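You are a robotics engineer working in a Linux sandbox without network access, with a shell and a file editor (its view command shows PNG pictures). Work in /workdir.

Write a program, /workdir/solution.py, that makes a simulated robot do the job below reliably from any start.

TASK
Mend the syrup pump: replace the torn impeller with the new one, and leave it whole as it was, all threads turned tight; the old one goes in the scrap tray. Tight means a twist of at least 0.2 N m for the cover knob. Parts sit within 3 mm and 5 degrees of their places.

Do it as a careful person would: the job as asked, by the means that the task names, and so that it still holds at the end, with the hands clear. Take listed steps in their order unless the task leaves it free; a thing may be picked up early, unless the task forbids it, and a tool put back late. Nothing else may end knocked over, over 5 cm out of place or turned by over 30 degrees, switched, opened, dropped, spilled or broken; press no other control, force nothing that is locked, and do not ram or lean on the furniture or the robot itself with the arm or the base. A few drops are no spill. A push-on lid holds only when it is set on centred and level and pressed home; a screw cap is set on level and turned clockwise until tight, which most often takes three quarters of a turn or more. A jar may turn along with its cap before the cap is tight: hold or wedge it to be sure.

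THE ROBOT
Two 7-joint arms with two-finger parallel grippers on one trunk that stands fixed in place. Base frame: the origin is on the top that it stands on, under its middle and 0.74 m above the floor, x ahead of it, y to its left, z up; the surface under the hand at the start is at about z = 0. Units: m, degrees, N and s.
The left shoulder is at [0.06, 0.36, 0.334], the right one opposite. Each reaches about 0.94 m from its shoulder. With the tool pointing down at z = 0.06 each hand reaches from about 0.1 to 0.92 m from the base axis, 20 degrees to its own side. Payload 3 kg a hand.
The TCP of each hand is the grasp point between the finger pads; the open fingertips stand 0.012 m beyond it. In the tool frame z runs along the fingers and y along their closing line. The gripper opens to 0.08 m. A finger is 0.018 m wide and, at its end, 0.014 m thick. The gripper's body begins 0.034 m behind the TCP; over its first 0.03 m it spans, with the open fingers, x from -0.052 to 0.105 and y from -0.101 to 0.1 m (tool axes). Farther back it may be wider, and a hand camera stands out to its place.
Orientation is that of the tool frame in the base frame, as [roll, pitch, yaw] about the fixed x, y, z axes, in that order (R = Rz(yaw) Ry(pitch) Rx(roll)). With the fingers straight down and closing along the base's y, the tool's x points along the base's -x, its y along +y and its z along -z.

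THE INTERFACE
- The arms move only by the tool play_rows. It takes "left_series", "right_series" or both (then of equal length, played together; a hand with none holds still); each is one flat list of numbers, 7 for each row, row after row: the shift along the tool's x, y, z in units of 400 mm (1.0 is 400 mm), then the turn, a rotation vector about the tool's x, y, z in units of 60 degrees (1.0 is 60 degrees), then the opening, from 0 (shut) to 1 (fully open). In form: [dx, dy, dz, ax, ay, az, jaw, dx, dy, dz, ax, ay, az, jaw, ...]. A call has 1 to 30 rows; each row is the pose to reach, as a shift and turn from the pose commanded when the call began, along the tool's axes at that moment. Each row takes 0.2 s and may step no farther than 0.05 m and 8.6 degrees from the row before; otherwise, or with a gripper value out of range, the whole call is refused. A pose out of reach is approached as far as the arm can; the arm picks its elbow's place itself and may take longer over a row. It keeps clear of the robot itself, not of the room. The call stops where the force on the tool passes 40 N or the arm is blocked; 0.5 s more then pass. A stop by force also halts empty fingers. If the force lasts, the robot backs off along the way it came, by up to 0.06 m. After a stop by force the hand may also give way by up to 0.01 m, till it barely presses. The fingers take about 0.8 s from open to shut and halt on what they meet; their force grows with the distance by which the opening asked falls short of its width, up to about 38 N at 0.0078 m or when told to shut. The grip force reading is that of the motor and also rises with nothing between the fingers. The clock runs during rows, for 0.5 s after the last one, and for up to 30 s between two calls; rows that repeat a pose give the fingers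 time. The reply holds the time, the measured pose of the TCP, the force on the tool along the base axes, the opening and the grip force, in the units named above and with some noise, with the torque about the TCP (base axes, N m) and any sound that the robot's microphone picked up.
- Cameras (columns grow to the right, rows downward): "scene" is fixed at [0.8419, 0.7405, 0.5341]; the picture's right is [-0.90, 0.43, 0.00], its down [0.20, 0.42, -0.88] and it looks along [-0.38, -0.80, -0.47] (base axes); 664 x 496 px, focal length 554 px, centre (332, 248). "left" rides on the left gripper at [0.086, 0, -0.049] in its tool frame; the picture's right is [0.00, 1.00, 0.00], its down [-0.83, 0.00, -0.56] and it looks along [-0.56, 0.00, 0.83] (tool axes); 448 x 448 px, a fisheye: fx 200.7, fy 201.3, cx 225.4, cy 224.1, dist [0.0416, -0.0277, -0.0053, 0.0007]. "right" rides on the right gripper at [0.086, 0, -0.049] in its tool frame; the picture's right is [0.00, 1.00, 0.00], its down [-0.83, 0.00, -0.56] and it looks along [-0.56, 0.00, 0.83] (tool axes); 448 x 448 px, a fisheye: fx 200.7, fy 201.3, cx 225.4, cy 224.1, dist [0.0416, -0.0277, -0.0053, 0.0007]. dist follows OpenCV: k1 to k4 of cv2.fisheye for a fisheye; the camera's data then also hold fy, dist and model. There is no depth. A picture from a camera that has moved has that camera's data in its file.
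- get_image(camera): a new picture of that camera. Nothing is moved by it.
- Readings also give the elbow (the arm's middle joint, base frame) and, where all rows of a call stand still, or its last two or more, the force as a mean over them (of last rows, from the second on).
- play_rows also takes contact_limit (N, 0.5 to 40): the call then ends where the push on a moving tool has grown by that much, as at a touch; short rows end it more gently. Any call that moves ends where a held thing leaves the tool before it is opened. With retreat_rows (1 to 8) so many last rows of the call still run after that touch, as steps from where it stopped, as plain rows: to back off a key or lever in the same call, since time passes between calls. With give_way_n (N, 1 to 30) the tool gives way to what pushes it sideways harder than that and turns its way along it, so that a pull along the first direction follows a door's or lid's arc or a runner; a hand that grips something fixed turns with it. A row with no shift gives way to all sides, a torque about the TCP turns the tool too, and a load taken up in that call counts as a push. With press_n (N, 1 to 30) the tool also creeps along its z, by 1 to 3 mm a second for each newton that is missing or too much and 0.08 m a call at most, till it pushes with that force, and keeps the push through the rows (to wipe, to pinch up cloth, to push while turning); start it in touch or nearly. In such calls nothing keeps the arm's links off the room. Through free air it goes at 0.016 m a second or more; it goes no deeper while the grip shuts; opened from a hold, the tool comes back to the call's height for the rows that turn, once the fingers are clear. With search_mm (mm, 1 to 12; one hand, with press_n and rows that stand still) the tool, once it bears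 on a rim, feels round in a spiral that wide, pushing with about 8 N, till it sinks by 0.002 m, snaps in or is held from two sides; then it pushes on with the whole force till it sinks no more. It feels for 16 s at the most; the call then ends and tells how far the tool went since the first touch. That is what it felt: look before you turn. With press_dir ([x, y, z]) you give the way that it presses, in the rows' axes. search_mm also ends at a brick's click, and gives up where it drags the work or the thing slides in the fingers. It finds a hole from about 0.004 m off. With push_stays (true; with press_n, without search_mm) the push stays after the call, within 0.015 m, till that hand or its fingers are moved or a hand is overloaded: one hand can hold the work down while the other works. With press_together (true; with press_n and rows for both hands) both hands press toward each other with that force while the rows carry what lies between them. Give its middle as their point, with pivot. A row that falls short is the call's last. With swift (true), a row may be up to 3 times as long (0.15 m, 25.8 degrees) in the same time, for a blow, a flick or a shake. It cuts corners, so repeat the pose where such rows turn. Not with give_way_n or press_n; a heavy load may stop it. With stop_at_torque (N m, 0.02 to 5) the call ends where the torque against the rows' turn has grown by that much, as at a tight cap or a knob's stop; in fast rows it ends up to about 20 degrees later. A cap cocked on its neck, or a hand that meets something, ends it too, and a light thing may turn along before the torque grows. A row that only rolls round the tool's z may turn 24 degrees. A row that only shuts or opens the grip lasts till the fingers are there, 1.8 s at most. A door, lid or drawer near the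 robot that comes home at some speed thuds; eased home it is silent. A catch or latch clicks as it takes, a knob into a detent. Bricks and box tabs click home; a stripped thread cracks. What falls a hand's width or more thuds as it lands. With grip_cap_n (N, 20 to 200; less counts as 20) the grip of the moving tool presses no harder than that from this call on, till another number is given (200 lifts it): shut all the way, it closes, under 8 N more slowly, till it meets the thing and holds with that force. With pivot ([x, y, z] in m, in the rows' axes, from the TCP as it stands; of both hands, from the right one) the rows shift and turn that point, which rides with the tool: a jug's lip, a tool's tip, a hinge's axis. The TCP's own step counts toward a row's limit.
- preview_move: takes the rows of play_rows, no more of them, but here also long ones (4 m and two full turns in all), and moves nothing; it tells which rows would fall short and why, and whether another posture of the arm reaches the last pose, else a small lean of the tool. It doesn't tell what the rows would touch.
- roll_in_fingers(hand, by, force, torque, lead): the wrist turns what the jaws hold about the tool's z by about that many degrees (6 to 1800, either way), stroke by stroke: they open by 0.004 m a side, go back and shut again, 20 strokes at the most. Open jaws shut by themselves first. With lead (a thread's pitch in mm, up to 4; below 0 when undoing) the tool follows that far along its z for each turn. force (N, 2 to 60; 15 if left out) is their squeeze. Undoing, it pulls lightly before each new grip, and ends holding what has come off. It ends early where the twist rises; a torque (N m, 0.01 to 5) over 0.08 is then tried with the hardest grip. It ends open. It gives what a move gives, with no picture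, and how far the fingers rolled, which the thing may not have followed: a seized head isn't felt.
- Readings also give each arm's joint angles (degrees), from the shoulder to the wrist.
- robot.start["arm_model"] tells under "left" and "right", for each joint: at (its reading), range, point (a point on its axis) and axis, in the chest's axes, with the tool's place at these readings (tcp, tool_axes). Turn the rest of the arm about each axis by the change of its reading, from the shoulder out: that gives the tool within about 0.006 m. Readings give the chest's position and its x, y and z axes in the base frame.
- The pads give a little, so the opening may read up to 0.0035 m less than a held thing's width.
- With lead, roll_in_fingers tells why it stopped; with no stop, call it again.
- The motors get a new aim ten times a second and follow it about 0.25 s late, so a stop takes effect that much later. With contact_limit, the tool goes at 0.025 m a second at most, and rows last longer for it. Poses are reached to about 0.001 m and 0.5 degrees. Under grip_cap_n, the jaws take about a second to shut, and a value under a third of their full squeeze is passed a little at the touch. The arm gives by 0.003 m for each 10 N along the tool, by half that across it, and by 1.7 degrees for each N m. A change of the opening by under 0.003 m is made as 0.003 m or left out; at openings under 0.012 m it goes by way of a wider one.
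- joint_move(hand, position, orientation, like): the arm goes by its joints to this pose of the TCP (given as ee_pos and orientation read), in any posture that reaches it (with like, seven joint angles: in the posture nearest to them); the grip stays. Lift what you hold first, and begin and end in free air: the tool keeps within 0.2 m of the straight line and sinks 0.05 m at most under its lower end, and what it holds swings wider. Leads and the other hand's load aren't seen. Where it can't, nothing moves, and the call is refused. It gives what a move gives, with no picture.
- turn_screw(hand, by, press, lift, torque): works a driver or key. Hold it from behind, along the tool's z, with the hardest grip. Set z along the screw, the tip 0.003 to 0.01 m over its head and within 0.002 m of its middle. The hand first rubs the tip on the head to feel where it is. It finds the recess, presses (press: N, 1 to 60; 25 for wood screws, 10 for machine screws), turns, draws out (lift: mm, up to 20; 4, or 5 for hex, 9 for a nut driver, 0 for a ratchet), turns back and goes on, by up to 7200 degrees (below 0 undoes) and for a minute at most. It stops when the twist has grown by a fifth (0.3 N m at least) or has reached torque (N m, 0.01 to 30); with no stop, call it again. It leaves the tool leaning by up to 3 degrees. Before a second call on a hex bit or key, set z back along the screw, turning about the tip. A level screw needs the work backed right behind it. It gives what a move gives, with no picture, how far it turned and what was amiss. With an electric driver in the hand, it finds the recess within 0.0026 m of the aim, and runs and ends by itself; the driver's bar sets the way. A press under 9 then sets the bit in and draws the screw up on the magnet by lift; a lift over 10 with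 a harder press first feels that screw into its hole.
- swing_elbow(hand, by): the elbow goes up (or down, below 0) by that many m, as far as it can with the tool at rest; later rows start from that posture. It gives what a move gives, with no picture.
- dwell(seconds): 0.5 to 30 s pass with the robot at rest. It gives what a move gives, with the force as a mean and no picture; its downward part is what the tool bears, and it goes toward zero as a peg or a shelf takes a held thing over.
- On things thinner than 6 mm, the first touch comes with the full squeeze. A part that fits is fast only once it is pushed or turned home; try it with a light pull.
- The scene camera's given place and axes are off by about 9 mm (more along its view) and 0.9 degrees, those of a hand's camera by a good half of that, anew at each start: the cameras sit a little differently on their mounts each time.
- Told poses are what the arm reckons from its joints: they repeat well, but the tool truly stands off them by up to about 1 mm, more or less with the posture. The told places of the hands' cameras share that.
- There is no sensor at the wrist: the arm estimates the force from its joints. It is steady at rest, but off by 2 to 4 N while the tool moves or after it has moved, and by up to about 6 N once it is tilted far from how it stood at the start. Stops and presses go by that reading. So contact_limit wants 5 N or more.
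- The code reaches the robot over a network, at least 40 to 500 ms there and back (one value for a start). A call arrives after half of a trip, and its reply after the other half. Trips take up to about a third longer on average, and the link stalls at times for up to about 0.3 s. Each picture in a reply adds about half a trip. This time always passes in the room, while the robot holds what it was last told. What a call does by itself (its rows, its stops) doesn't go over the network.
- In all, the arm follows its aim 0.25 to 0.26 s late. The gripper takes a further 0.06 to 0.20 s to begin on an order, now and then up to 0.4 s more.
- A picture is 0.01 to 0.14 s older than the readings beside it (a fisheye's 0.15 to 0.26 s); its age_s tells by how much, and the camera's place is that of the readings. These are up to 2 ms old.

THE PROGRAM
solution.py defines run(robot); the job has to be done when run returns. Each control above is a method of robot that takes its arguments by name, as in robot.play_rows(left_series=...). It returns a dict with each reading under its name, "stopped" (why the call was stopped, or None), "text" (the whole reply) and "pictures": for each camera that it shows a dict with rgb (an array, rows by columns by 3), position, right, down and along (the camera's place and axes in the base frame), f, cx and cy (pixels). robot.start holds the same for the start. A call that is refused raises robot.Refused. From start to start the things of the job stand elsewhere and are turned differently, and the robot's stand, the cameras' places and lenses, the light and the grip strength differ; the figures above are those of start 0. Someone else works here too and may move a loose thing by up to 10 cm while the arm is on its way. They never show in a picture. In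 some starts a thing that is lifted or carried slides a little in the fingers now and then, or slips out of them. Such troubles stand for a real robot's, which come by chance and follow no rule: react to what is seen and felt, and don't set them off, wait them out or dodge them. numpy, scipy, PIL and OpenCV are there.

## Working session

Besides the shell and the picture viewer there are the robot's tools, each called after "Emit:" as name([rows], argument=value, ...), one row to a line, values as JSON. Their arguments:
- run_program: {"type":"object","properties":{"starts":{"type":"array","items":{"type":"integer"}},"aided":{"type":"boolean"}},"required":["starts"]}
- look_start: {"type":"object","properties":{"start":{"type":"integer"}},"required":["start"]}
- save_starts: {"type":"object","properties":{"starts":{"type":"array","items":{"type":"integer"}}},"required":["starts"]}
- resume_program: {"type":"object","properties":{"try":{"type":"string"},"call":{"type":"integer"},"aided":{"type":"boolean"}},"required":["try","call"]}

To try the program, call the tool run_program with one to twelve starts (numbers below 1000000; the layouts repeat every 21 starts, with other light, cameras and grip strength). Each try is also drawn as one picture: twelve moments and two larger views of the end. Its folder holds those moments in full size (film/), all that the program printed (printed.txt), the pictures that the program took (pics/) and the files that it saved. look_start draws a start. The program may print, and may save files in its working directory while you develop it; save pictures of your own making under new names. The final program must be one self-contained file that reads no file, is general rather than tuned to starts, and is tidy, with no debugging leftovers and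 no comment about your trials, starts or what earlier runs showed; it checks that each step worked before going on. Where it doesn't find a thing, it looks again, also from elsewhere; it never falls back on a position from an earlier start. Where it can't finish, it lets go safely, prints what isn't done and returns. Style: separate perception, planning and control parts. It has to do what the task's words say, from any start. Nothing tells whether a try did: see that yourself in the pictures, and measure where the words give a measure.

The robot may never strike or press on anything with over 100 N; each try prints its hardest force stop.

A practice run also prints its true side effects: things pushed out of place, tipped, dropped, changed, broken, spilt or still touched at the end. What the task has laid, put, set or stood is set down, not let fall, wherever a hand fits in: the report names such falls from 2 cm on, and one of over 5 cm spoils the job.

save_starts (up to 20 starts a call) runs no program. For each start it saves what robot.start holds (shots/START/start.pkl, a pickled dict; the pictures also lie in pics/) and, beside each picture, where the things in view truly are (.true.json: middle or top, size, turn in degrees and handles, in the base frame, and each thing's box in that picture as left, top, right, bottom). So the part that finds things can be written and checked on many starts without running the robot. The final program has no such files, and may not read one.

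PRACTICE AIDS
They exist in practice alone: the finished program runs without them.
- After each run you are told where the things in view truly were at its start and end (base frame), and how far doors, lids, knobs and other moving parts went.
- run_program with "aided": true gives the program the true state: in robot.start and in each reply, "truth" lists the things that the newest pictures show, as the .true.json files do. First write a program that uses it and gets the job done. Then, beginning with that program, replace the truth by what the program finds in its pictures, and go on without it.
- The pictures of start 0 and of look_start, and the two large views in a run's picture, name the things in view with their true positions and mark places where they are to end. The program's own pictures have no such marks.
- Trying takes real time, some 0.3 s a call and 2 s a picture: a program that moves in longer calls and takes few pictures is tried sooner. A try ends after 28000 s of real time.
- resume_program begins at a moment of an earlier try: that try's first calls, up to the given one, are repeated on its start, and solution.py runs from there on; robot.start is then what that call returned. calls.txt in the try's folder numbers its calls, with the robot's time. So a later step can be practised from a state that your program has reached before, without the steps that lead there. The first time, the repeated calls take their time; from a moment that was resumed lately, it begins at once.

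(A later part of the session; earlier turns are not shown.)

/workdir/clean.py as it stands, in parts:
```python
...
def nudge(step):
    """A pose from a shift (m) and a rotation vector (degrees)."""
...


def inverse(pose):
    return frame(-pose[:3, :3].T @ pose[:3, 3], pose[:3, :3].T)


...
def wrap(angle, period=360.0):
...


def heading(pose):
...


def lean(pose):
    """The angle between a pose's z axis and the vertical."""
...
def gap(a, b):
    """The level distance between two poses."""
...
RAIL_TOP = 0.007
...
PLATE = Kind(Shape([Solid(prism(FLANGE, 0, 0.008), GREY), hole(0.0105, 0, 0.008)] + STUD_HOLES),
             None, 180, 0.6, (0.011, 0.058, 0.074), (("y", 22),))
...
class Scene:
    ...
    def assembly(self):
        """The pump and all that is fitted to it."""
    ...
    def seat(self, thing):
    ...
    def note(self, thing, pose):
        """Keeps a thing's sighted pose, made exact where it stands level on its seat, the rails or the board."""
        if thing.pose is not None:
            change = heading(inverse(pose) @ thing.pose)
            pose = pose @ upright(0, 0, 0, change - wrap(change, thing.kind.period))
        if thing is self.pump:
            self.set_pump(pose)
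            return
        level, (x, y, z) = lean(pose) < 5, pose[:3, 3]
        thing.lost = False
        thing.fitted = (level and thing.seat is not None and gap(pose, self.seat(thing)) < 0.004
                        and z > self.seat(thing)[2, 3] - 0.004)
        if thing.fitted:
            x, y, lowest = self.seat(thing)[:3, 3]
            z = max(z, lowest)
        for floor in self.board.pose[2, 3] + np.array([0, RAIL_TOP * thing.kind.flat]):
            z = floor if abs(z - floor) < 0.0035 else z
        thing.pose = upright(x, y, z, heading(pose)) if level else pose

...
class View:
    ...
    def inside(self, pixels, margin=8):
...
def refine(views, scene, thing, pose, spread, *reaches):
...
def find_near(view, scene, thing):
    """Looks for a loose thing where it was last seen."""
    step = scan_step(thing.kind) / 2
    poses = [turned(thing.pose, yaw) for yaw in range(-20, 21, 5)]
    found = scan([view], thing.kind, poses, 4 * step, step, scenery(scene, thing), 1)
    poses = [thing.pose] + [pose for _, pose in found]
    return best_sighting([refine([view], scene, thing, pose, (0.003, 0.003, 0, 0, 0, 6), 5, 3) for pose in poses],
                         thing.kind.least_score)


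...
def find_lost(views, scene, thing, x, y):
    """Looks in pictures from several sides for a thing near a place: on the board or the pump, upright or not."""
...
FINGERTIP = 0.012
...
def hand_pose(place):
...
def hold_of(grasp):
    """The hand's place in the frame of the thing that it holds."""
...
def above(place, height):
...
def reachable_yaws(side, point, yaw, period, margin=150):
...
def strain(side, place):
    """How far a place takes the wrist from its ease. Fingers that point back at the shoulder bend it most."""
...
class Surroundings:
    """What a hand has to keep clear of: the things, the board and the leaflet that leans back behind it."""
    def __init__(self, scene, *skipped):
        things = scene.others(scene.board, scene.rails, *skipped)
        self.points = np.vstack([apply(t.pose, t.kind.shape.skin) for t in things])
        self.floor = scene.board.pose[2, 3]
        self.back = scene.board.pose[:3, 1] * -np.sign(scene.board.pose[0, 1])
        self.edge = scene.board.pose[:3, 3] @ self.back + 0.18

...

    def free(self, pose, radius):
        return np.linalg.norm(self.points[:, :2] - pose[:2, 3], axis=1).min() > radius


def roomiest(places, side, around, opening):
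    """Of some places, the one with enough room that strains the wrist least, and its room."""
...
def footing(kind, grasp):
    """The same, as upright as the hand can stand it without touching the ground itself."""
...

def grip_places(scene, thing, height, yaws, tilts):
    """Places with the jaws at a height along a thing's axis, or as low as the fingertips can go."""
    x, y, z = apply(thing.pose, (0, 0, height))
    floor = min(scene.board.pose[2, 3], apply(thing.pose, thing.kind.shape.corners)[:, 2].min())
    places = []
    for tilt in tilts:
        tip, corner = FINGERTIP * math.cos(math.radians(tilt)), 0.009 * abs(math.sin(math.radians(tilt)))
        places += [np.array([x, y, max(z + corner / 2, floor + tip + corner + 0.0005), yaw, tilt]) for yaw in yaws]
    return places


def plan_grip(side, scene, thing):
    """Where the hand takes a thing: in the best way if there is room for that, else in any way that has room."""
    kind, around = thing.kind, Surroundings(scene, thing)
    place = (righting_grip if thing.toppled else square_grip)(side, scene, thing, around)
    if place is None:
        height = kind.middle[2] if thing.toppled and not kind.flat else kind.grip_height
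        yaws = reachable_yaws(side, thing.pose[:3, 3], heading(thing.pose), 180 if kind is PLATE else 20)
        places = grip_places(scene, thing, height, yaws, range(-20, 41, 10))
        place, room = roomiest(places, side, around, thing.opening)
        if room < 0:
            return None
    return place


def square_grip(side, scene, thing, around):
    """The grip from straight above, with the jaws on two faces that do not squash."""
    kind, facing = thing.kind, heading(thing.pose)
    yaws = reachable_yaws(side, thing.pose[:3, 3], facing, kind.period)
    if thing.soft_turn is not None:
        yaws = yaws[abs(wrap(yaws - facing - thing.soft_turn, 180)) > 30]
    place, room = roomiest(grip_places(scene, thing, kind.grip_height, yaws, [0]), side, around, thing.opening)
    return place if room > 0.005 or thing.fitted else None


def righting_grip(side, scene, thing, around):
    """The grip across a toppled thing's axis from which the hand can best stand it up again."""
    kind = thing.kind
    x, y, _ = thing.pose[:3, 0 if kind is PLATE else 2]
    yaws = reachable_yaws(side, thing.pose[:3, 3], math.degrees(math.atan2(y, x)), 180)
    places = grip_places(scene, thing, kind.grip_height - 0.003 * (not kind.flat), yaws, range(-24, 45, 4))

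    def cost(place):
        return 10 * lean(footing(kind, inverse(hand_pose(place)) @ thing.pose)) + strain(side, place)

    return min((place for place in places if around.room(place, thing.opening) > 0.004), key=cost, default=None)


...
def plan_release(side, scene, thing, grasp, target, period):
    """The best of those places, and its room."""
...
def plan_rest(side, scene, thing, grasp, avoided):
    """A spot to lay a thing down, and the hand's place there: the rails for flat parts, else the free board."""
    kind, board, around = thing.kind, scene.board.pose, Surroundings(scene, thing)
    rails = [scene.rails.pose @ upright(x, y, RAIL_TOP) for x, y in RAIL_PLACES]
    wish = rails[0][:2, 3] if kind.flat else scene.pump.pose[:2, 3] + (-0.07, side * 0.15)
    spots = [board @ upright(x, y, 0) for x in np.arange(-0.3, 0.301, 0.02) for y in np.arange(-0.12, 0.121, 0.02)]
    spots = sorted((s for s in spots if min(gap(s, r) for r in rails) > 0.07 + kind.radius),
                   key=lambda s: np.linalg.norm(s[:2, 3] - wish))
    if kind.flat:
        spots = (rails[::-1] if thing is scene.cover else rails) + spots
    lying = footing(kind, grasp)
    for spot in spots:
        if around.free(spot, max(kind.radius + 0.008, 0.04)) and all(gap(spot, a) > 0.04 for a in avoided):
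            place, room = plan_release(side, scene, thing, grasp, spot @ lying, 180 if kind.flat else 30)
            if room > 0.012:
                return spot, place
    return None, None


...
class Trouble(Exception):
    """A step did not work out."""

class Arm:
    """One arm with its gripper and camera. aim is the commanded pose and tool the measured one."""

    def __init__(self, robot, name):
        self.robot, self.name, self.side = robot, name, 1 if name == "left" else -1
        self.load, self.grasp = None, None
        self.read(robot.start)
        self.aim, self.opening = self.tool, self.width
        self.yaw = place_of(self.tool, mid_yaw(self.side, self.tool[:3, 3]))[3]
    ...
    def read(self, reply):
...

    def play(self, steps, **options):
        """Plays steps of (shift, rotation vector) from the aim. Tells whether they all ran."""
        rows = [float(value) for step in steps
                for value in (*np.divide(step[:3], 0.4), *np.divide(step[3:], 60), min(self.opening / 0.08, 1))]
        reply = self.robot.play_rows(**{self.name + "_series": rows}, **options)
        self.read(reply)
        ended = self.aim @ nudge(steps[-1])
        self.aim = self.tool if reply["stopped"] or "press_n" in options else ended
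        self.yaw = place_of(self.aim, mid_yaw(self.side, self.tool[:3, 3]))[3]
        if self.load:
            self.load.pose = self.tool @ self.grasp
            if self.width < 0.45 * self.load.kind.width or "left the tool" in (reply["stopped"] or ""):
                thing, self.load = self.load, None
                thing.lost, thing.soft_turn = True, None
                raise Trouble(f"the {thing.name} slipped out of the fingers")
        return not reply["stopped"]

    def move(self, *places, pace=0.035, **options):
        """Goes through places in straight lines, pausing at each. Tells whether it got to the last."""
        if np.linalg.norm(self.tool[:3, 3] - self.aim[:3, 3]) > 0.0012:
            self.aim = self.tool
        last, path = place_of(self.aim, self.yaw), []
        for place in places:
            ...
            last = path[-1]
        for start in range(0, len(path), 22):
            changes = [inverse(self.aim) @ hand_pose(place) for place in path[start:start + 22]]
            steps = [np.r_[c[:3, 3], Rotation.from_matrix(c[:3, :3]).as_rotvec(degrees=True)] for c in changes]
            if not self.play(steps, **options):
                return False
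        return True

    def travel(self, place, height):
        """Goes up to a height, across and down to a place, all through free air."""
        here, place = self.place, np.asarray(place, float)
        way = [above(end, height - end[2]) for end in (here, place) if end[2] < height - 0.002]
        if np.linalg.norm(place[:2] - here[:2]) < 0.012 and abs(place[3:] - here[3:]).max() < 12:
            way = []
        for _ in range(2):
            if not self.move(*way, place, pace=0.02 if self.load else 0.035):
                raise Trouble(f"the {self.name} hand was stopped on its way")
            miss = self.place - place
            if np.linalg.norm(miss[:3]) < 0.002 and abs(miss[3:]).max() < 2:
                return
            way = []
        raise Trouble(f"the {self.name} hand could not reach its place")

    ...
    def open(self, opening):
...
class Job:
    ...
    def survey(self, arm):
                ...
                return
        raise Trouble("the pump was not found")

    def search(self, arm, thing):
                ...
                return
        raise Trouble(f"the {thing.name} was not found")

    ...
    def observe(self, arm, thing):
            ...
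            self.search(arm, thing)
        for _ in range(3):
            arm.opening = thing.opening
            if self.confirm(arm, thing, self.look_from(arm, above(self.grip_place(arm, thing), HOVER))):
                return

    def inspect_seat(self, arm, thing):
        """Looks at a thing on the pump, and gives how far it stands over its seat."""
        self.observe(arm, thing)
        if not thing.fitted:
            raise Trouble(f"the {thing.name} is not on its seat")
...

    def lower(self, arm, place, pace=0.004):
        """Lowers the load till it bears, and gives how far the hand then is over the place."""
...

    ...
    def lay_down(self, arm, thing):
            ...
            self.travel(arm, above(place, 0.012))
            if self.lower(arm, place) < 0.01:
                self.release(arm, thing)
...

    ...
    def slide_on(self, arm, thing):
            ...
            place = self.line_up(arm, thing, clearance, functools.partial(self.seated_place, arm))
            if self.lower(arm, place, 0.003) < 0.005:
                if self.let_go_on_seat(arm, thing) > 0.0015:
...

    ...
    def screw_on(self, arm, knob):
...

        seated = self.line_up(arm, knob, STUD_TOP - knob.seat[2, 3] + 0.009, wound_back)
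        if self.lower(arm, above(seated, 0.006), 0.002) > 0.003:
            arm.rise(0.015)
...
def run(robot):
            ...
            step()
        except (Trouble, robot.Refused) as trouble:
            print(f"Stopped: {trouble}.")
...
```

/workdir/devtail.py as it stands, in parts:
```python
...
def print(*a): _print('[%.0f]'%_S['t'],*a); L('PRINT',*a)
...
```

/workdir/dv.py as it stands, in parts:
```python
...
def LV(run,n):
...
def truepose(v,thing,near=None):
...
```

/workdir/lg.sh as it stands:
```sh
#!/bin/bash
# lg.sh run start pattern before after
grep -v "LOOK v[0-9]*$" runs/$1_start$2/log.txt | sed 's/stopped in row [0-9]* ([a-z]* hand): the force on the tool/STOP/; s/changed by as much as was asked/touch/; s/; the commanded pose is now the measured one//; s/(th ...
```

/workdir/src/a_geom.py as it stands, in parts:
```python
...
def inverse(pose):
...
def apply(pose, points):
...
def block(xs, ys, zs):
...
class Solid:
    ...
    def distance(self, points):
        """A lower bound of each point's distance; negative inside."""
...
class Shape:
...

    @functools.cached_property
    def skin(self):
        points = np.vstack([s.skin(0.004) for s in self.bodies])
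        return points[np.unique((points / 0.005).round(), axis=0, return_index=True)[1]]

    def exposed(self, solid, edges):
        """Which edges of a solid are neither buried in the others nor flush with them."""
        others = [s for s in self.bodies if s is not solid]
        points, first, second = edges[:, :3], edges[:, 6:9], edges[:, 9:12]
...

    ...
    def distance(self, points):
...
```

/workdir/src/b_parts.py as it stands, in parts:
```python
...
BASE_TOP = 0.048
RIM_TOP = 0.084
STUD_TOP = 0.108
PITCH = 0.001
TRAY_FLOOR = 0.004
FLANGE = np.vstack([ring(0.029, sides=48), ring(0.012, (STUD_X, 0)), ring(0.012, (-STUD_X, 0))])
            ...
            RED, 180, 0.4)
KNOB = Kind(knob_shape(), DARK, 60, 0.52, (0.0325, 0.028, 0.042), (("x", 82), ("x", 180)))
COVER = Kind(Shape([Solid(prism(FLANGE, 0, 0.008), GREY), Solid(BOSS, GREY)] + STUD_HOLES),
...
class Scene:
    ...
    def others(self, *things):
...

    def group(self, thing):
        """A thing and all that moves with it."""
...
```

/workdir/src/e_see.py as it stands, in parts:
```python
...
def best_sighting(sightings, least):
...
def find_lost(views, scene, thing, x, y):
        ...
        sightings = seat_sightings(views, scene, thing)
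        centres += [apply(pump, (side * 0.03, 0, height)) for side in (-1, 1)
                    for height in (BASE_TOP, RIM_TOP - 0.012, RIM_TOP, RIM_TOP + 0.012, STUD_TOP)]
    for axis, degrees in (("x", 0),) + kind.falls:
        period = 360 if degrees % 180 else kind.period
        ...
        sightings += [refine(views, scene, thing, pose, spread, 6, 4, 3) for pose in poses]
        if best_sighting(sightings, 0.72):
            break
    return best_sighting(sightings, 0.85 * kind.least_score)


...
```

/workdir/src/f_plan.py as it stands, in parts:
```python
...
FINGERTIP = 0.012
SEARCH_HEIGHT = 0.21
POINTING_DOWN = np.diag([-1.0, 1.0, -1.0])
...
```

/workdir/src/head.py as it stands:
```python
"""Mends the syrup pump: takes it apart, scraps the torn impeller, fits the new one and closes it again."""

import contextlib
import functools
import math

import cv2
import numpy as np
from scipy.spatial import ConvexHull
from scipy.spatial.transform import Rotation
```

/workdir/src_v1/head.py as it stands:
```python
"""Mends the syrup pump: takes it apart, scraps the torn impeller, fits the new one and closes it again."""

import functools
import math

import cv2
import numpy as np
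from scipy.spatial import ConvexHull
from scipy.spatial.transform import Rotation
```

```bash
cd /workdir && python3 - <<'P'
import re
def sub(f,a,b,n=1):
    s=open(f).read(); assert s.count(a)>=1,(f,a); assert n!=1 or s.count(a)==1,(f,a,s.count(a)); open(f,'w').write(s.replace(a,b))
# 1 interpenetration
sub('src/a_geom.py','''    def exposed(self, solid, edges):''','''    @functools.cached_property
    def core(self):
        """Points all through the inside."""
        spans = zip(self.corners.min(0) + 0.001, self.corners.max(0))
        points = block(*(np.arange(low, high, 0.003) for low, high in spans))
        return points[self.distance(points) < 0]

    def exposed(self, solid, edges):''')
sub('src/b_parts.py','''    def group(self, thing):''','''    def has_room(self, thing, pose):
        """Whether a thing can be at a pose without being inside another."""
        points = apply(pose, thing.kind.shape.core)
        return all((t.kind.shape.distance(apply(inverse(t.pose), points)) < 0).mean() < 0.2
                   for t in self.others(self.tray, *self.group(thing)))

    def group(self, thing):''')
sub('src/e_see.py','''        centres += [apply(pump, (side * 0.03, 0, height)) for side in (-1, 1)
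                    for height in (BASE_TOP, RIM_TOP - 0.012, RIM_TOP, RIM_TOP + 0.012, STUD_TOP)]
''','''        centres += [apply(pump, (side * 0.03, 0, height)) for side in (-1, 1) for height in PUMP_LEVELS]
''')
sub('src/e_see.py','''        if best_sighting(sightings, 0.72):''','''        sightings = [s for s in sightings if scene.has_room(thing, s.pose)]
        if best_sighting(sightings, 0.72):''')
sub('src/b_parts.py','''PITCH = 0.001
''','''PUMP_LEVELS = (BASE_TOP, 0.066, 0.076, RIM_TOP, 0.092, 0.1, STUD_TOP, 0.118)
PITCH = 0.001
''')
sub('src/b_parts.py','''(("x", 82), ("x", 180))''','''(("x", 77), ("y", 77), ("x", 180))''')
sub('src/f_plan.py','SEARCH_HEIGHT = 0.21','SEARCH_HEIGHT = 0.23')
P
cat > /tmp/f1.py <<'P'
exec(open('/workdir/dv.py').read())
import multiprocessing as mp,re
cv2.setNumThreads(1)
# replay all find_lost calls of run 016
def cases():
    for run in sorted(glob.glob('runs/016_start*')):
        seen=0
        for l in open(run+'/log.txt'):
            m=re.match(r'\s+find_lost v(\d+) (.*?) (e\d.*|NONE.*)',l)
            if m:
                seen+=1
                if seen<=14: print(run[5:],m[1],m[2],m[3][:120])
cases()
P
python3 /tmp/f1.py
```

```text
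016_start10 010 cover e0.86 c1.00 s1.00 (621.1 -150.2 14.6 y90.2 l6.1) ERR [1.2, 1.1, -0.5] yaw 0.2 truetilt 7 4.7s
016_start10 022 torn impeller e0.72 c1.00 s1.00 (524.9 20.6 91.4 y-0.2 l3.1) ERR [-0.2, 0.4, -0.7] yaw -0.2 truetilt 3 4.3s
016_start10 028 new impeller e0.90 c1.00 s1.00 (456.7 161.7 7.4 y31.0 l0.2) ERR [-0.4, 0.7, -0.6] yaw -0.0 truetilt 0 3.7s
016_start10 035 wear plate NONE 51.6s
016_start10 038 wear plate NONE 48.2s
016_start10 041 wear plate NONE 47.5s
016_start10 044 wear plate NONE 46.8s
016_start10 047 wear plate NONE 46.9s
016_start10 050 wear plate NONE 12.8s
016_start10 053 wear plate NONE 12.2s
016_start10 056 wear plate NONE 12.9s
016_start10 059 wear plate NONE 12.3s
016_start10 062 wear plate NONE 47.0s
016_start10 065 wear plate NONE 46.1s
016_start11 006 right knob e0.70 c1.00 s1.00 (475.5 -76.2 113.9 y2.9 l0.1) ERR [0.5, -0.2, -0.1] yaw -0.1 truetilt 0 16.1s
016_start11 016 wear plate e0.83 c1.00 s1.00 (483.4 -184.4 13.2 y90.1 l4.4) ERR [0.4, -0.1, 0.2] yaw 0.1 truetilt 5 5.0s
016_start11 020 wear plate e0.83 c1.00 s1.00 (483.1 -184.7 13.5 y90.0 l4.1) ERR [0.1, -0.4, 0.5] yaw -0.0 truetilt 5 18.1s
016_start11 024 wear plate e0.80 c1.00 s1.00 (483.1 -184.6 13.3 y89.8 l4.2) ERR [0.2, -0.3, 0.3] yaw -0.2 truetilt 5 16.5s
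016_start11 028 wear plate e0.83 c1.00 s1.00 (482.8 -184.3 13.2 y90.0 l4.3) ERR [-0.2, -0.0, 0.2] yaw 0.0 truetilt 5 17.4s
016_start11 047 cover e0.63 c1.00 s0.63 (476.1 -29.4 92.4 y89.9 l1.7) ERR [-98.6, 76.5, 84.4] yaw -25.1 truetilt 180 49.4s
016_start11 051 cover e0.59 c1.00 s0.49 (476.4 -29.3 92.2 y90.3 l0.5) ERR [-98.6, 76.8, 84.2] yaw -24.7 truetilt 180 48.8s
016_start11 055 cover e0.63 c1.00 s0.48 (476.2 -29.3 91.7 y90.2 l0.8) ERR [-98.8, 76.5, 83.7] yaw -24.8 truetilt 180 49.2s
016_start11 059 cover e0.58 c1.00 s0.45 (476.6 -29.2 90.8 y90.2 l1.6) ERR [-98.7, 76.6, 82.8] yaw -24.8 truetilt 180 45.2s
016_start15 006 right knob e0.88 c1.00 s1.00 (483.3 -179.0 38.7 y-0.1 l179.7) ERR [-0.7, -0.0, -1.3] yaw -1.1 truetilt 180 15.3s
016_start15 010 right knob e0.79 c1.00 s1.00 (484.3 -178.6 38.8 y-0.1 l179.6) ERR [0.2, 0.5, -1.2] yaw -1.1 truetilt 180 4.6s
016_start15 014 right knob e0.78 c1.00 s1.00 (484.0 -178.7 37.9 y0.2 l179.5) ERR [-0.1, 0.4, -2.1] yaw -0.8 truetilt 180 4.5s
016_start15 018 right knob e0.80 c1.00 s1.00 (483.8 -178.7 38.3 y0.2 l179.5) ERR [-0.2, 0.4, -1.7] yaw -0.8 truetilt 180 4.8s
016_start15 022 right knob e0.77 c1.00 s1.00 (494.6 -258.5 38.8 y43.1 l179.0) ERR [-1.1, -0.6, -1.2] yaw 0.1 truetilt 180 4.9s
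016_start15 032 wear plate e0.92 c1.00 s1.00 (452.7 -277.7 7.3 y89.9 l0.5) ERR [-0.3, 0.2, -0.7] yaw -1.1 truetilt 0 5.2s
016_start15 042 torn impeller e0.68 c1.00 s1.00 (523.2 20.4 91.2 y-0.2 l5.8) ERR [-1.0, -0.3, 0.1] yaw -0.2 truetilt 6 27.9s
016_start15 048 new impeller e0.87 c1.00 s1.00 (404.2 199.0 8.2 y0.7 l0.1) ERR [0.2, -0.0, 0.2] yaw -0.3 truetilt 0 0.7s
016_start15 070 right knob e0.75 c1.00 s1.00 (474.4 -153.4 14.8 y-156.3 l78.7) ERR [0.2, -0.0, -2.1] yaw 26.7 truetilt 76 13.1s
016_start15 074 right knob e0.73 c1.00 s1.00 (474.7 -153.4 15.4 y-156.0 l80.0) ERR [0.3, -0.0, -1.8] yaw 27.0 truetilt 76 4.0s
016_start15 078 right knob e0.72 c1.00 s1.00 (473.7 -153.6 15.2 y-158.8 l79.1) ERR [0.2, 0.1, -1.8] yaw 24.2 truetilt 76 4.2s
016_start18 006 right knob e0.85 c0.93 s1.00 (474.8 -159.5 8.4 y35.3 l0.5) ERR [-0.3, 0.4, 0.4] yaw -1.7 truetilt 0 3.2s
016_start18 010 right knob e0.85 c1.00 s1.00 (452.1 -190.1 7.9 y0.2 l0.8) ERR [0.1, 0.7, -0.1] yaw 0.2 truetilt 0 3.2s
016_start18 016 left knob e0.73 c1.00 s0.90 (448.2 -0.6 17.5 y-135.1 l80.9) ERR [0.1, -0.5, 0.0] yaw 11.9 truetilt 76 13.7s
016_start18 019 left knob e0.81 c1.00 s1.00 (447.7 -0.0 15.7 y-135.1 l78.9) ERR [-0.4, 0.0, -1.3] yaw 11.9 truetilt 76 13.8s
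016_start18 022 left knob e0.80 c1.00 s1.00 (447.5 -0.3 15.7 y-135.4 l78.7) ERR [-0.5, -0.1, -1.2] yaw 11.6 truetilt 76 13.4s
016_start18 025 left knob e0.79 c1.00 s1.00 (447.6 -0.3 16.0 y-135.4 l79.4) ERR [-0.5, -0.1, -1.1] yaw 11.6 truetilt 76 15.2s
016_start18 028 left knob e0.72 c1.00 s1.00 (448.1 -0.5 16.6 y-135.5 l80.3) ERR [-0.0, -0.3, -0.7] yaw 11.5 truetilt 76 17.5s
016_start18 031 left knob e0.79 c1.00 s1.00 (447.8 -0.1 16.1 y-134.9 l79.3) ERR [-0.4, -0.1, -0.9] yaw 12.1 truetilt 76 14.6s
016_start18 034 left knob e0.79 c1.00 s1.00 (447.6 -0.2 16.1 y-135.4 l79.2) ERR [-0.5, -0.0, -0.9] yaw 11.6 truetilt 76 15.5s
016_start19 008 left knob NONE 16.6s
016_start19 011 left knob NONE 15.4s
016_start19 014 left knob NONE 17.8s
016_start19 017 left knob e0.76 c1.00 s0.30 (461.4 -16.0 120.5 y15.9 l0.9) ERR [-5.4, 10.9, -5.5] yaw 1.9 truetilt 0 17.8s
016_start19 021 left knob NONE 17.3s
016_start19 024 left knob NONE 18.5s
016_start19 027 left knob NONE 17.9s
016_start19 030 left knob NONE 16.6s
016_start19 033 left knob NONE 15.7s
016_start19 036 left knob NONE 4.7s
016_start19 039 left knob NONE 4.5s
016_start19 042 left knob NONE 4.2s
016_start19 045 left knob NONE 4.9s
016_start19 048 left knob NONE 16.3s
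016_start30 006 right knob e0.76 c1.00 s1.00 (472.6 -110.9 16.1 y-5.4 l78.6) ERR [0.2, 0.5, -0.7] yaw -10.4 truetilt 76 13.7s
016_start30 010 right knob e0.80 c1.00 s1.00 (473.0 -111.1 15.9 y-8.6 l78.1) ERR [-0.4, 0.4, -0.8] yaw -13.6 truetilt 76 13.3s
016_start30 014 right knob e0.79 c1.00 s1.00 (472.2 -110.7 16.2 y-4.8 l78.4) ERR [0.1, 0.6, -0.6] yaw -9.8 truetilt 76 13.8s
016_start30 018 right knob e0.79 c1.00 s1.00 (473.2 -111.2 16.1 y-8.4 l78.7) ERR [-0.2, 0.3, -0.7] yaw -13.4 truetilt 76 13.6s
016_start30 025 cover e0.84 c1.00 s0.98 (586.4 -82.0 7.9 y34.4 l0.6) ERR [0.3, -0.1, -0.1] yaw -0.6 truetilt 0 18.6s
016_start30 029 cover e0.83 c1.00 s1.00 (620.5 -149.0 14.0 y129.0 l7.1) ERR [0.5, -0.4, -0.1] yaw 0.0 truetilt 8 5.2s
016_start30 035 wear plate e0.95 c1.00 s1.00 (525.3 15.4 115.9 y89.7 l0.4) ERR [0.3, -0.6, -0.1] yaw -0.3 truetilt 0 18.4s
016_start30 045 torn impeller e0.72 c1.00 s1.00 (525.3 20.8 90.5 y-0.5 l2.0) ERR [0.6, 1.3, -0.5] yaw -0.5 truetilt 2 28.4s
016_start30 051 new impeller e0.87 c1.00 s1.00 (455.8 160.9 7.1 y-0.4 l0.2) ERR [-0.2, 0.9, -0.9] yaw -0.4 truetilt 0 3.6s
016_start30 066 left knob e0.82 c1.00 s1.00 (412.8 -98.1 8.2 y-0.9 l0.6) ERR [-0.1, -0.0, 0.2] yaw 0.1 truetilt 0 2.8s
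016_start30 070 left knob e0.86 c1.00 s1.00 (475.5 -97.2 39.7 y0.9 l179.8) ERR [0.4, -0.2, -0.3] yaw -1.1 truetilt 180 14.8s
016_start30 076 left knob e0.79 c1.00 s1.00 (453.5 -199.3 39.4 y16.2 l179.9) ERR [0.5, -0.2, -0.6] yaw 1.2 truetilt 180 4.3s
016_start30 082 left knob e0.77 c1.00 s1.00 (460.5 -235.4 39.4 y-0.3 l179.8) ERR [0.5, -0.4, -0.6] yaw -0.3 truetilt 180 4.5s
016_start30 088 left knob e0.78 c1.00 s1.00 (449.2 -235.3 16.1 y-156.1 l80.9) ERR [0.8, -0.8, -1.3] yaw -17.1 truetilt 77 4.1s
016_start4 010 cover e0.70 c1.00 s0.74 (526.5 21.0 92.8 y89.2 l1.3) ERR [-67.3, 92.9, 66.8] yaw 6.2 truetilt 65 50.4s
016_start4 014 cover e0.70 c1.00 s1.00 (610.4 -133.6 30.9 y81.3 l16.0) ERR [14.3, -58.8, 4.4] yaw -1.7 truetilt 65 14.9s
016_start4 018 cover e0.73 c1.00 s1.00 (610.3 -133.3 30.3 y82.7 l16.0) ERR [14.1, -58.5, 3.8] yaw -0.3 truetilt 65 53.2s
016_start7 006 right knob e0.84 c0.99 s1.00 (418.7 -165.2 8.7 y27.8 l0.4) ERR [0.7, 0.7, 0.7] yaw 0.8 truetilt 0 3.2s
016_start7 010 right knob e0.85 c1.00 s1.00 (408.0 -184.7 8.7 y5.1 l0.2) ERR [0.1, 0.3, 0.7] yaw -0.9 truetilt 0 3.1s
016_start7 016 left knob e0.74 c1.00 s0.92 (405.4 -66.9 17.0 y-15.0 l78.4) ERR [0.4, -0.1, 0.3] yaw -26.0 truetilt 77 13.7s
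016_start7 020 left knob e0.76 c1.00 s1.00 (405.1 -66.5 17.1 y-13.8 l79.4) ERR [0.4, 0.2, 0.1] yaw -24.8 truetilt 77 14.5s
016_start7 023 left knob e0.77 c1.00 s1.00 (404.8 -66.9 16.8 y-13.6 l79.0) ERR [0.2, -0.2, -0.2] yaw -24.6 truetilt 77 16.1s
016_start7 027 left knob e0.82 c1.00 s0.99 (405.0 -67.0 16.9 y-14.5 l77.7) ERR [0.2, -0.2, 0.3] yaw -25.5 truetilt 77 14.4s
016_start7 031 left knob e0.78 c1.00 s0.99 (404.7 -66.8 16.9 y-14.1 l78.7) ERR [-0.0, -0.0, -0.0] yaw -25.1 truetilt 77 15.1s
016_start7 035 left knob e0.79 c1.00 s1.00 (405.1 -66.9 17.0 y-14.6 l78.1) ERR [0.2, -0.1, 0.3] yaw -25.6 truetilt 77 15.3s
016_start7 040 cover e0.89 c1.00 s0.97 (475.2 -29.2 100.4 y89.8 l0.1) ERR [0.2, -0.2, 0.4] yaw -0.2 truetilt 0 17.7s
016_start7 046 wear plate e0.92 c1.00 s1.00 (475.1 -36.4 115.9 y89.7 l0.5) ERR [0.1, 0.6, -0.1] yaw -0.3 truetilt 0 15.4s
016_start7 071 left knob e0.75 c1.00 s1.00 (398.7 -247.3 16.3 y-76.2 l78.0) ERR [0.5, -0.2, -0.4] yaw -11.2 truetilt 76 3.9s
```

```bash
cd /workdir && grep -l "out of reach" runs/016_start*/log.txt; ./lg.sh 016 7 "out of reach" 14 14 2>/dev/null| head -50
```

```text
runs/016_start7/log.txt
find_near v070 left knob NONE 0.1s
SEARCH right left knob
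#381 888.8 r  (419.9 -241.9 209.4 y-46.8 t-0.1) F [-0.3, 1.0, -2.6] w 0.0798 0.1  
#383 892.9 r  (419.7 -241.9 210.1 y63.1 t-0.0) F [-0.7, 0.8, -0.9] w 0.0798 0.1  
#385 896.9 r  (419.7 -241.6 209.4 y173.1 t0.1) F [-0.7, 0.0, -1.0] w 0.0798 0.0  
find_lost v071 left knob e0.75 c1.00 s1.00 (398.7 -247.3 16.3 y-76.2 l78.0) ERR [0.5, -0.2, -0.4] yaw -11.2 tt 76 3.9s
#387 906.5 r  (370.8 -254.4 63.5 y194.2 t24.0) F [-0.2, 0.9, 0.2] w 0.0558 0.0  
find_near v074 left knob e0.76 c1.00 s1.00 (398.7 -247.8 16.3 y102.4 l78.0) ERR [0.5, -0.3, -0.4] yaw -12.6 tt 76 0.1s
#389 907.9 r  (370.8 -254.4 63.5 y192.7 t24.0) F [-0.3, 1.4, 0.1] w 0.0558 0.0  
#390 910.6 r {'cl': 14} (370.6 -253.9 23.6 y192.7 t24.0) F [0.5, 0.9, 0.0] w 0.0558 0.1  
#391 911.8 r {'cap': 200} (370.6 -254.0 23.6 y192.7 t24.0) F [0.5, 0.9, 0.0] w 0.0258 36.7  
#392 913.4 r  (370.4 -254.0 37.7 y192.7 t24.0) F [0.1, 0.8, -2.6] w 0.0258 36.7  
SCREW_ON right left knob
LAY_DOWN right left knob
#393 918.2 r  (386.3 -256.6 166.2 y148.0 t6.2) F [-1.0, 0.1, -2.7] w 0.0258 36.9  right hand out of reach, approached as far as the arm can: row 15 (row 15: joint 5, 6 at its end (1 is at th
#394 921.9 r  (428.7 -266.7 68.2 y115.0 t-12.0) F [-0.2, 1.2, 0.1] w 0.0258 37.0  
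PRINT Stopped: row 1 steps farther than a row can; nothing moved.
LAY_DOWN right left knob
PRINT Stopped: row 1 steps farther than a row can; nothing moved.
#395 923.5 l  (459.3 419.7 330.0 y0.2 t-0.1) F [0.3, -1.1, -0.2] w 0.034 0.1  
PRINT Not done: putting back the left knob, putting back the right knob.
```

```bash
cd /workdir && cat > /tmp/sub.py <<'P'
def sub(f,a,b,n=1):
    f='/workdir/src/'+f if not f.startswith('/') else f
    s=open(f).read(); assert s.count(a)>=1,(f,a); assert n!=1 or s.count(a)==1,(f,a,s.count(a)); open(f,'w').write(s.replace(a,b))
P
python3 - <<'P'
exec(open('/tmp/sub.py').read())
# 2 reach
sub('g_arm.py','''        ended = self.aim @ nudge(steps[-1])
        self.aim = self.tool if reply["stopped"] or "press_n" in options else ended
''','''        astray = reply["stopped"] or "out of reach" in reply["text"] or "press_n" in options
        self.aim = self.tool if astray else self.aim @ nudge(steps[-1])
''')
sub('g_arm.py','''            changes = [inverse(self.aim) @ hand_pose(place) for place in path[start:start + 22]]
            steps = [np.r_[c[:3, 3], Rotation.from_matrix(c[:3, :3]).as_rotvec(degrees=True)] for c in changes]
            if not self.play(steps, **options):
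''','''            steps = [step_of(inverse(self.aim) @ hand_pose(place)) for place in path[start:start + 22]]
            count = math.ceil(max(np.linalg.norm(steps[0][:3]) / 0.04, np.linalg.norm(steps[0][3:]) / 8))
            if not self.play(([steps[0] * k / count for k in range(1, count)] + steps)[:30], **options):
''')
sub('a_geom.py','''def inverse(pose):''','''def step_of(pose):
    """The shift and the rotation vector of a pose."""
    return np.r_[pose[:3, 3], Rotation.from_matrix(pose[:3, :3]).as_rotvec(degrees=True)]


def inverse(pose):''')
sub('g_arm.py','''        here, place = self.place, np.asarray(place, float)
        way = [above(end, height - end[2]) for end in (here, place) if end[2] < height - 0.002]
        if np.linalg.norm(place[:2] - here[:2]) < 0.012 and abs(place[3:] - here[3:]).max() < 12:
            way = []
        for _ in range(2):
            if not self.move(*way, place, pace=0.02 if self.load else 0.035):
                raise Trouble(f"the {self.name} hand was stopped on its way")
            miss = self.place - place
            if np.linalg.norm(miss[:3]) < 0.002 and abs(miss[3:]).max() < 2:
                return
            way = []
''','''        for _ in range(3):
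            way = [above(end, height - end[2]) for end in (self.place, place) if end[2] < height - 0.002]
            if self.is_at(place, (0.012, 0.012, math.inf, 12, 12)):
                way = []
            if not self.move(*way, place, pace=0.02 if self.load else 0.035):
                raise Trouble(f"the {self.name} hand was stopped on its way")
            if self.is_at(place, (0.002, 0.002, 0.002, 2, 2)):
                return
''')
sub('g_arm.py','''    def play(self, steps, **options):''','''    def is_at(self, place, within):
        return (abs(self.place - place) < within).all()

    def play(self, steps, **options):''')
# 3 rails, raised grips
sub('f_plan.py','''        things = scene.others(scene.board, scene.rails, *skipped)
        self.points = np.vstack([apply(t.pose, t.kind.shape.skin) for t in things])
''','''        self.points = np.vstack([apply(t.pose, t.kind.shape.skin) for t in scene.others(scene.board, *skipped)])
''')
sub('f_plan.py','''    def free(self, pose, radius):
        return np.linalg.norm(self.points[:, :2] - pose[:2, 3], axis=1).min() > radius
''','''    def clearing(self, pose):
        """How far a spot lies from the leaflet and from all that is higher than the rails."""
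        points = self.points[self.points[:, 2] > self.floor + RAIL_TOP + 0.0005]
        return min(np.linalg.norm(points[:, :2] - pose[:2, 3], axis=1).min(), self.edge - pose[:3, 3] @ self.back)
''')
sub('f_plan.py','''def grip_places(scene, thing, height, yaws, tilts):
    """Places with the jaws at a height along a thing's axis, or as low as the fingertips can go."""
    x, y, z = apply(thing.pose, (0, 0, height))
    floor = min(scene.board.pose[2, 3], apply(thing.pose, thing.kind.shape.corners)[:, 2].min())
    places = []
    for tilt in tilts:
        tip, corner = FINGERTIP * math.cos(math.radians(tilt)), 0.009 * abs(math.sin(math.radians(tilt)))
        places += [np.array([x, y, max(z + corner / 2, floor + tip + corner + 0.0005), yaw, tilt]) for yaw in yaws]
    return places
''','''def grip_places(scene, thing, height, yaws, tilts, lift=0.0):
    """Places with the jaws at a height along a thing's axis, or as low as the fingertips can go."""
    x, y, z = apply(thing.pose, (0, 0, height))
    floor = min(scene.board.pose[2, 3], apply(thing.pose, thing.kind.shape.corners)[:, 2].min())
    places = []
    for tilt in tilts:
        tip, corner = FINGERTIP * math.cos(math.radians(tilt)), 0.009 * abs(math.sin(math.radians(tilt)))
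        level = max(z + corner / 2, floor + tip + corner + 0.0005) + lift
        places += [np.array([x, y, level, yaw, tilt]) for yaw in yaws]
    return places
''')
sub('f_plan.py','''    kind, around = thing.kind, Surroundings(scene, thing)
    place = (righting_grip if thing.toppled else square_grip)(side, scene, thing, around)
    if place is None:
        height = kind.middle[2] if thing.toppled and not kind.flat else kind.grip_height
        yaws = reachable_yaws(side, thing.pose[:3, 3], heading(thing.pose), 180 if kind is PLATE else 20)
        places = grip_places(scene, thing, height, yaws, range(-20, 41, 10))
        place, room = roomiest(places, side, around, thing.opening)
        if room < 0:
            return None
    return place


def square_grip(side, scene, thing, around):
    """The grip from straight above, with the jaws on two faces that do not squash."""
    kind, facing = thing.kind, heading(thing.pose)
    yaws = reachable_yaws(side, thing.pose[:3, 3], facing, kind.period)
    if thing.soft_turn is not None:
        yaws = yaws[abs(wrap(yaws - facing - thing.soft_turn, 180)) > 30]
    place, room = roomiest(grip_places(scene, thing, kind.grip_height, yaws, [0]), side, around, thing.opening)
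    return place if room > 0.005 or thing.fitted else None


def righting_grip(side, scene, thing, around):
    """The grip across a toppled thing's axis from which the hand can best stand it up again."""
    kind = thing.kind
    x, y, _ = thing.pose[:3, 0 if kind is PLATE else 2]
    yaws = reachable_yaws(side, thing.pose[:3, 3], math.degrees(math.atan2(y, x)), 180)
    places = grip_places(scene, thing, kind.grip_height - 0.003 * (not kind.flat), yaws, range(-24, 45, 4))

    def cost(place):
        return 10 * lean(footing(kind, inverse(hand_pose(place)) @ thing.pose)) + strain(side, place)

    return min((place for place in places if around.room(place, thing.opening) > 0.004), key=cost, default=None)
''','''    around = Surroundings(scene, thing)
    for grip in (righting_grip if thing.toppled else square_grip, any_grip):
        for lift in (0, 0.003, 0.006):
            place = grip(side, scene, thing, around, lift)
            if place is not None:
                return place
    return None


def square_grip(side, scene, thing, around, lift):
    """The grip from straight above, with the jaws on two faces that do not squash."""
    kind, facing = thing.kind, heading(thing.pose)
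    yaws = reachable_yaws(side, thing.pose[:3, 3], facing, kind.period)
    if thing.soft_turn is not None:
        yaws = yaws[abs(wrap(yaws - facing - thing.soft_turn, 180)) > 30]
    place, room = roomiest(grip_places(scene, thing, kind.grip_height, yaws, [0], lift), side, around, thing.opening)
    return place if room > 0.004 or thing.fitted else None


def righting_grip(side, scene, thing, around, lift):
    """The grip across a toppled thing's axis from which the hand can best stand it up again."""
    kind = thing.kind
    x, y, _ = thing.pose[:3, 0 if kind is PLATE else 2]
    yaws = reachable_yaws(side, thing.pose[:3, 3], math.degrees(math.atan2(y, x)), 180, TILTED_MARGIN)
    places = grip_places(scene, thing, kind.grip_height - 0.003 * (not kind.flat), yaws, range(-24, 45, 4), lift)

    def cost(place):
        return 10 * lean(footing(kind, inverse(hand_pose(place)) @ thing.pose)) + strain(side, place)

    return min((place for place in places if around.room(place, thing.opening) > 0.003), key=cost, default=None)


def any_grip(side, scene, thing, around, lift):
    """A grip that will do to bring a thing into the open."""
    kind = thing.kind
    height = kind.middle[2] if thing.toppled and not kind.flat else kind.grip_height
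    yaws = reachable_yaws(side, thing.pose[:3, 3], heading(thing.pose), 180 if kind is PLATE else 20, TILTED_MARGIN)
    places = grip_places(scene, thing, height, yaws, range(-20, 41, 10), lift)
    place, room = roomiest(places, side, around, thing.opening)
    return place if room > 0.001 else None
''')
sub('f_plan.py','''SEARCH_HEIGHT = 0.23
''','''SEARCH_HEIGHT = 0.23
TILTED_MARGIN = 125
''')
sub('f_plan.py','''    lying = footing(kind, grasp)
    for spot in spots:
        if around.free(spot, max(kind.radius + 0.008, 0.04)) and all(gap(spot, a) > 0.04 for a in avoided):
            place, room = plan_release(side, scene, thing, grasp, spot @ lying, 180 if kind.flat else 30)
            if room > 0.012:
''','''    lying = footing(kind, grasp)
    if abs(hold_of(grasp)[4]) > 20:
        spots.sort(key=lambda s: -min(around.clearing(s), 0.14) - 0.1 * (side * (s[1, 3] - board[1, 3]) > 0))
    for spot in spots:
        if around.clearing(spot) > max(kind.radius + 0.008, 0.04) and all(gap(spot, a) > 0.04 for a in avoided):
            place, room = plan_release(side, scene, thing, grasp, spot @ lying, 180 if kind.flat else 30)
            if room > 0.01:
''')
# 5 snapping, 6-DoF
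sub('b_parts.py','''        level, (x, y, z) = lean(pose) < 5, pose[:3, 3]
        thing.lost = False
        thing.fitted = (level and thing.seat is not None and gap(pose, self.seat(thing)) < 0.004
                        and z > self.seat(thing)[2, 3] - 0.004)
        if thing.fitted:
            x, y, lowest = self.seat(thing)[:3, 3]
            z = max(z, lowest)
''','''        x, y, z = pose[:3, 3]
        thing.lost = False
        thing.fitted = (lean(pose) < 8 and thing.seat is not None and gap(pose, self.seat(thing)) < 0.004
                        and z > self.seat(thing)[2, 3] - 0.004)
        if thing.fitted:
            x, y, lowest = self.seat(thing)[:3, 3]
            z = max(z, lowest)
        level = thing.fitted or math.radians(lean(pose)) * thing.kind.radius < 0.002
''')
sub('e_see.py','''    poses = [thing.pose] + [pose for _, pose in found]
    return best_sighting([refine([view], scene, thing, pose, (0.003, 0.003, 0, 0, 0, 6), 5, 3) for pose in poses],
                         thing.kind.least_score)
''','''    poses = [thing.pose] + [pose for _, pose in found]
    spread = (0.003, 0.003, 0.001, 2, 2, 6) if lean(thing.pose) > 1 else (0.003, 0.003, 0, 0, 0, 6)
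    return best_sighting([refine([view], scene, thing, pose, spread, 5, 3) for pose in poses], thing.kind.least_score)
''')
# 7
sub('h_job.py','def lower(self, arm, place, pace=0.004):','def lower(self, arm, place, pace=0.0025):')
sub('h_job.py','self.lower(arm, place, 0.003)','self.lower(arm, place)',2)
sub('h_job.py','self.lower(arm, above(seated, 0.006), 0.002)','self.lower(arm, above(seated, 0.006))')
sub('h_job.py','''    def lower(self, arm, place, pace=0.0025):
        """Lowers the load till it bears, and gives how far the hand then is over the place."""
        arm.move(above(place, -0.003), pace=pace, contact_limit=9)''','''    def lower(self, arm, place):
        """Lowers the load till it bears, and gives how far the hand then is over the place."""
        arm.move(above(place, -0.003), pace=0.0025, contact_limit=9)''')
sub('g_arm.py','''class Arm:''','''class Missing(Exception):
    """A thing is nowhere to be seen."""


class Arm:''')
sub('h_job.py','raise Trouble("the pump was not found")','raise Missing("the pump was not found")')
sub('h_job.py','raise Trouble(f"the {thing.name} was not found")','raise Missing(f"the {thing.name} was not found")')
sub('h_job.py','except (Trouble, robot.Refused) as trouble','except (Trouble, Missing, robot.Refused) as trouble')
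P
./build.sh; awk 'length>120' clean.py
cat > /tmp/f2.py <<'P'
exec(open('/workdir/dv.py').read())
import multiprocessing as mp,re
cv2.setNumThreads(1)
C=[('016_start19',8,'left knob'),('016_start19',17,'left knob'),('016_start11',47,'cover'),('016_start4',10,'cover'),('016_start18',16,'left knob'),('016_start7',16,'left knob'),('016_start7',71,'left knob'),('016_start30',6,'right knob'),('016_start30',88,'left knob'),('016_start15',70,'right knob'),('016_start15',6,'right knob'),('016_start11',16,'wear plate'),('016_start10',10,'cover'),('016_start30',35,'wear plate'),('016_start7',46,'wear plate'),('016_start15',42,'torn impeller')]
def job(c):
    run,n,name=c
    V=[LV(run,n+k) for k in range(3)]; sc=V[0].scene; th=[t for t in sc.things if t.name==name][0]
    t0=time.process_time(); s=find_lost(V,sc,th,*th.pose[:2,3]); dt=time.process_time()-t0
    if not s: return f'{c} NONE {dt:.0f}s'
    sc.note(th,s.pose); tp=truepose(V[0],th,s.pose)
    side=1 if 'imp' in name else -1
    t0=time.process_time(); p=plan_grip(side,sc,th); d2=time.process_time()-t0
    out=f'{c} {s.score:.2f} lean {lean(s.pose):.0f}/{lean(th.pose):.0f} fit {th.fitted} err {((apply(s.pose,th.kind.middle)-apply(tp,th.kind.middle))*1e3).round(1)} {dt:.0f}s grip {None if p is None else (p*[1e3,1e3,1e3,1,1]).round(0)} {d2:.1f}s'
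    if p is not None:
        g=inverse(hand_pose(p))@th.pose; t0=time.process_time(); spot,pl=plan_rest(side,sc,th,g,[])
        out+=f' footing {lean(footing(th.kind,g)):.0f} rest {None if pl is None else (pl*[1e3,1e3,1e3,1,1]).round(0)} {time.process_time()-t0:.1f}s'
    return out
for r in mp.Pool(os.cpu_count()).map(job,C,1): print(r)
P
nproc; python3 /tmp/f2.py
```

```text
2
('016_start19', 8, 'left knob') 0.80 lean 0/0 fit False err [-0.2  0.1 -0.1] 5s grip [467. -27. 158.  74.   0.] 0.2s footing 0 rest [ 445. -150.   40.   60.    0.] 0.2s
('016_start19', 17, 'left knob') 0.69 lean 0/0 fit False err [ 0.2 -0.1  0.9] 43s grip [467. -27. 159.  74.   0.] 0.2s footing 0 rest [ 445. -150.   40.   60.    0.] 0.1s
('016_start11', 47, 'cover') NONE 86s
('016_start4', 10, 'cover') 0.52 lean 4/0 fit True err [-66.9  93.   73. ] 84s grip [526.  20. 124.  90.   0.] 0.0s footing 0 rest [ 634. -180.   39.   90.    0.] 0.0s
('016_start18', 16, 'left knob') 0.74 lean 78/78 fit False err [-0.3  0.2 -0.7] 23s grip None 4.8s
('016_start7', 16, 'left knob') 0.75 lean 77/77 fit False err [0.5 0.  0.2] 22s grip None 4.5s
('016_start7', 71, 'left knob') 0.78 lean 73/73 fit False err [ 0.8 -0.1  0.5] 5s grip [ 371. -254.   25.   14.   12.] 0.1s footing 33 rest [ 494. -345.   38.   95.   53.] 0.1s
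('016_start30', 6, 'right knob') 0.76 lean 77/77 fit False err [ 0.3  0.5 -0.5] 22s grip [ 470. -140.   27.   85.  -24.] 0.4s footing 0 rest [ 515. -285.   39.  -88.   53.] 0.1s
('016_start30', 88, 'left knob') 0.79 lean 79/79 fit False err [ 0.7 -0.7 -1. ] 5s grip [ 437. -209.   22.  114.    4.] 0.1s footing 48 rest [ 532. -260.   34.   61.  -27.] 0.1s
('016_start15', 70, 'right knob') 0.75 lean 77/77 fit False err [ 0.1  0.1 -1.9] 22s grip [ 463. -127.   21.  114.    4.] 0.2s footing 47 rest [ 536. -263.   34.   58.  -26.] 0.1s
('016_start15', 6, 'right knob') 0.88 lean 180/180 fit False err [-0.7 -0.  -1.3] 43s grip [ 483. -179.   23.   -0.    0.] 0.6s footing 138 rest [ 523. -294.   29.   96.   41.] 0.1s
('016_start11', 16, 'wear plate') 0.83 lean 4/4 fit False err [ 0.4 -0.1  0.2] 5s grip [ 483. -184.   25.   90.  -10.] 0.1s footing 0 rest [ 485. -231.   27.   90.  -14.] 0.0s
('016_start10', 10, 'cover') 0.86 lean 6/6 fit False err [ 1.2  1.1 -0.5] 6s grip [ 621. -148.   37.   90.    0.] 0.0s footing 0 rest [ 636. -179.   39.   90.   -6.] 0.0s
('016_start30', 35, 'wear plate') 0.95 lean 0/0 fit False err [ 0.3 -0.6 -0.1] 28s grip [525.  15. 127.  90.   0.] 0.0s footing 0 rest [ 535. -180.   26.   90.    0.] 0.0s
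('016_start7', 46, 'wear plate') 0.92 lean 0/0 fit False err [ 0.1  0.6 -0.1] 28s grip [475. -36. 127.  90.   0.] 0.0s footing 0 rest [ 485. -230.   26.   90.    0.] 0.0s
('016_start15', 42, 'torn impeller') 0.68 lean 6/0 fit True err [-1.  -0.3  0.1] 44s grip [525.  19. 125. -60.   0.] 0.0s footing 0 rest [455. 159.  41. -60.   0.] 0.1s
```

```bash
cd /workdir && python3 - <<'P'
exec(open('/tmp/sub.py').read())
sub('e_see.py','return best_sighting(sightings, 0.85 * kind.least_score)','return best_sighting(sightings, kind.least_score)')
P
cat > /tmp/f3.py <<'P'
exec(open('/workdir/dv.py').read())
for run,n,name,pos in [('016_start18',19,'left knob',None),('016_start7',20,'left knob',None)]:
    v=LV(run,n); sc=v.scene; th=[t for t in sc.things if t.name==name][0]; th.lost=False
    print(run,th.pose[:3,3],th.pose[:3,2],'pump',sc.pump.pose[:3,3],[t.name for t in sc.assembly()])
    A=Surroundings(sc,th); R=[]
    for lift in (0,0.004,0.008):
      for h in (0.008,0.016,0.027):
        for p in grip_places(sc,th,h,range(-80,251,15),range(-30,61,10),lift):
            R.append((A.room(p,0.046),lift,h,p))
    R.sort(key=lambda r:-r[0])
    for r in R[:8]: print('  %.4f'%r[0],r[1],r[2],(r[3]*[1e3,1e3,1e3,1,1]).round(0))
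    print('edge',A.edge,A.back)
P
python3 /tmp/f3.py
```

```text
016_start18 [ 0.45 -0.    0.02] [-0.7   0.7   0.16] pump [ 0.53 -0.03  0.01] ['pump', 'torn impeller', 'wear plate', 'cover']
  0.0033 0.008 0.027 [429.  18.  31. -50. -10.]
  0.0020 0.008 0.027 [429.  18.  30. -35.   0.]
  0.0019 0.004 0.027 [429.  18.  26. -35.   0.]
  0.0018 0.004 0.027 [429.  18.  26. -50.   0.]
  0.0018 0.008 0.027 [429.  18.  30. -50.   0.]
  0.0016 0.008 0.027 [429.  18.  32. 205.  30.]
  0.0015 0.004 0.027 [429.  18.  27. -50. -10.]
  0.0011 0.008 0.016 [437.  11.  31. 205.  30.]
edge -0.35504846152565733 [-1.  0.  0.]
016_start7 [ 0.41 -0.07  0.02] [-0.25 -0.95  0.2 ] pump [ 0.48 -0.03  0.01] ['pump', 'torn impeller', 'wear plate', 'cover']
  0.0013 0.004 0.008 [403. -75.  26.  10. -10.]
  0.0006 0.008 0.008 [403. -75.  30.  10. -10.]
  0.0001 0.004 0.016 [401. -82.  26.  10. -10.]
  0.0001 0.008 0.016 [401. -82.  30.  10. -10.]
  -0.0002 0 0.016 [401. -82.  22.  10. -10.]
  -0.0006 0 0.008 [403. -75.  22.  10. -10.]
  -0.0013 0.008 0.027 [399. -93.  33. 175.  30.]
  -0.0028 0.008 0.027 [399. -93.  33. 190.  30.]
edge -0.3055039070278788 [-1.  0.  0.]
```

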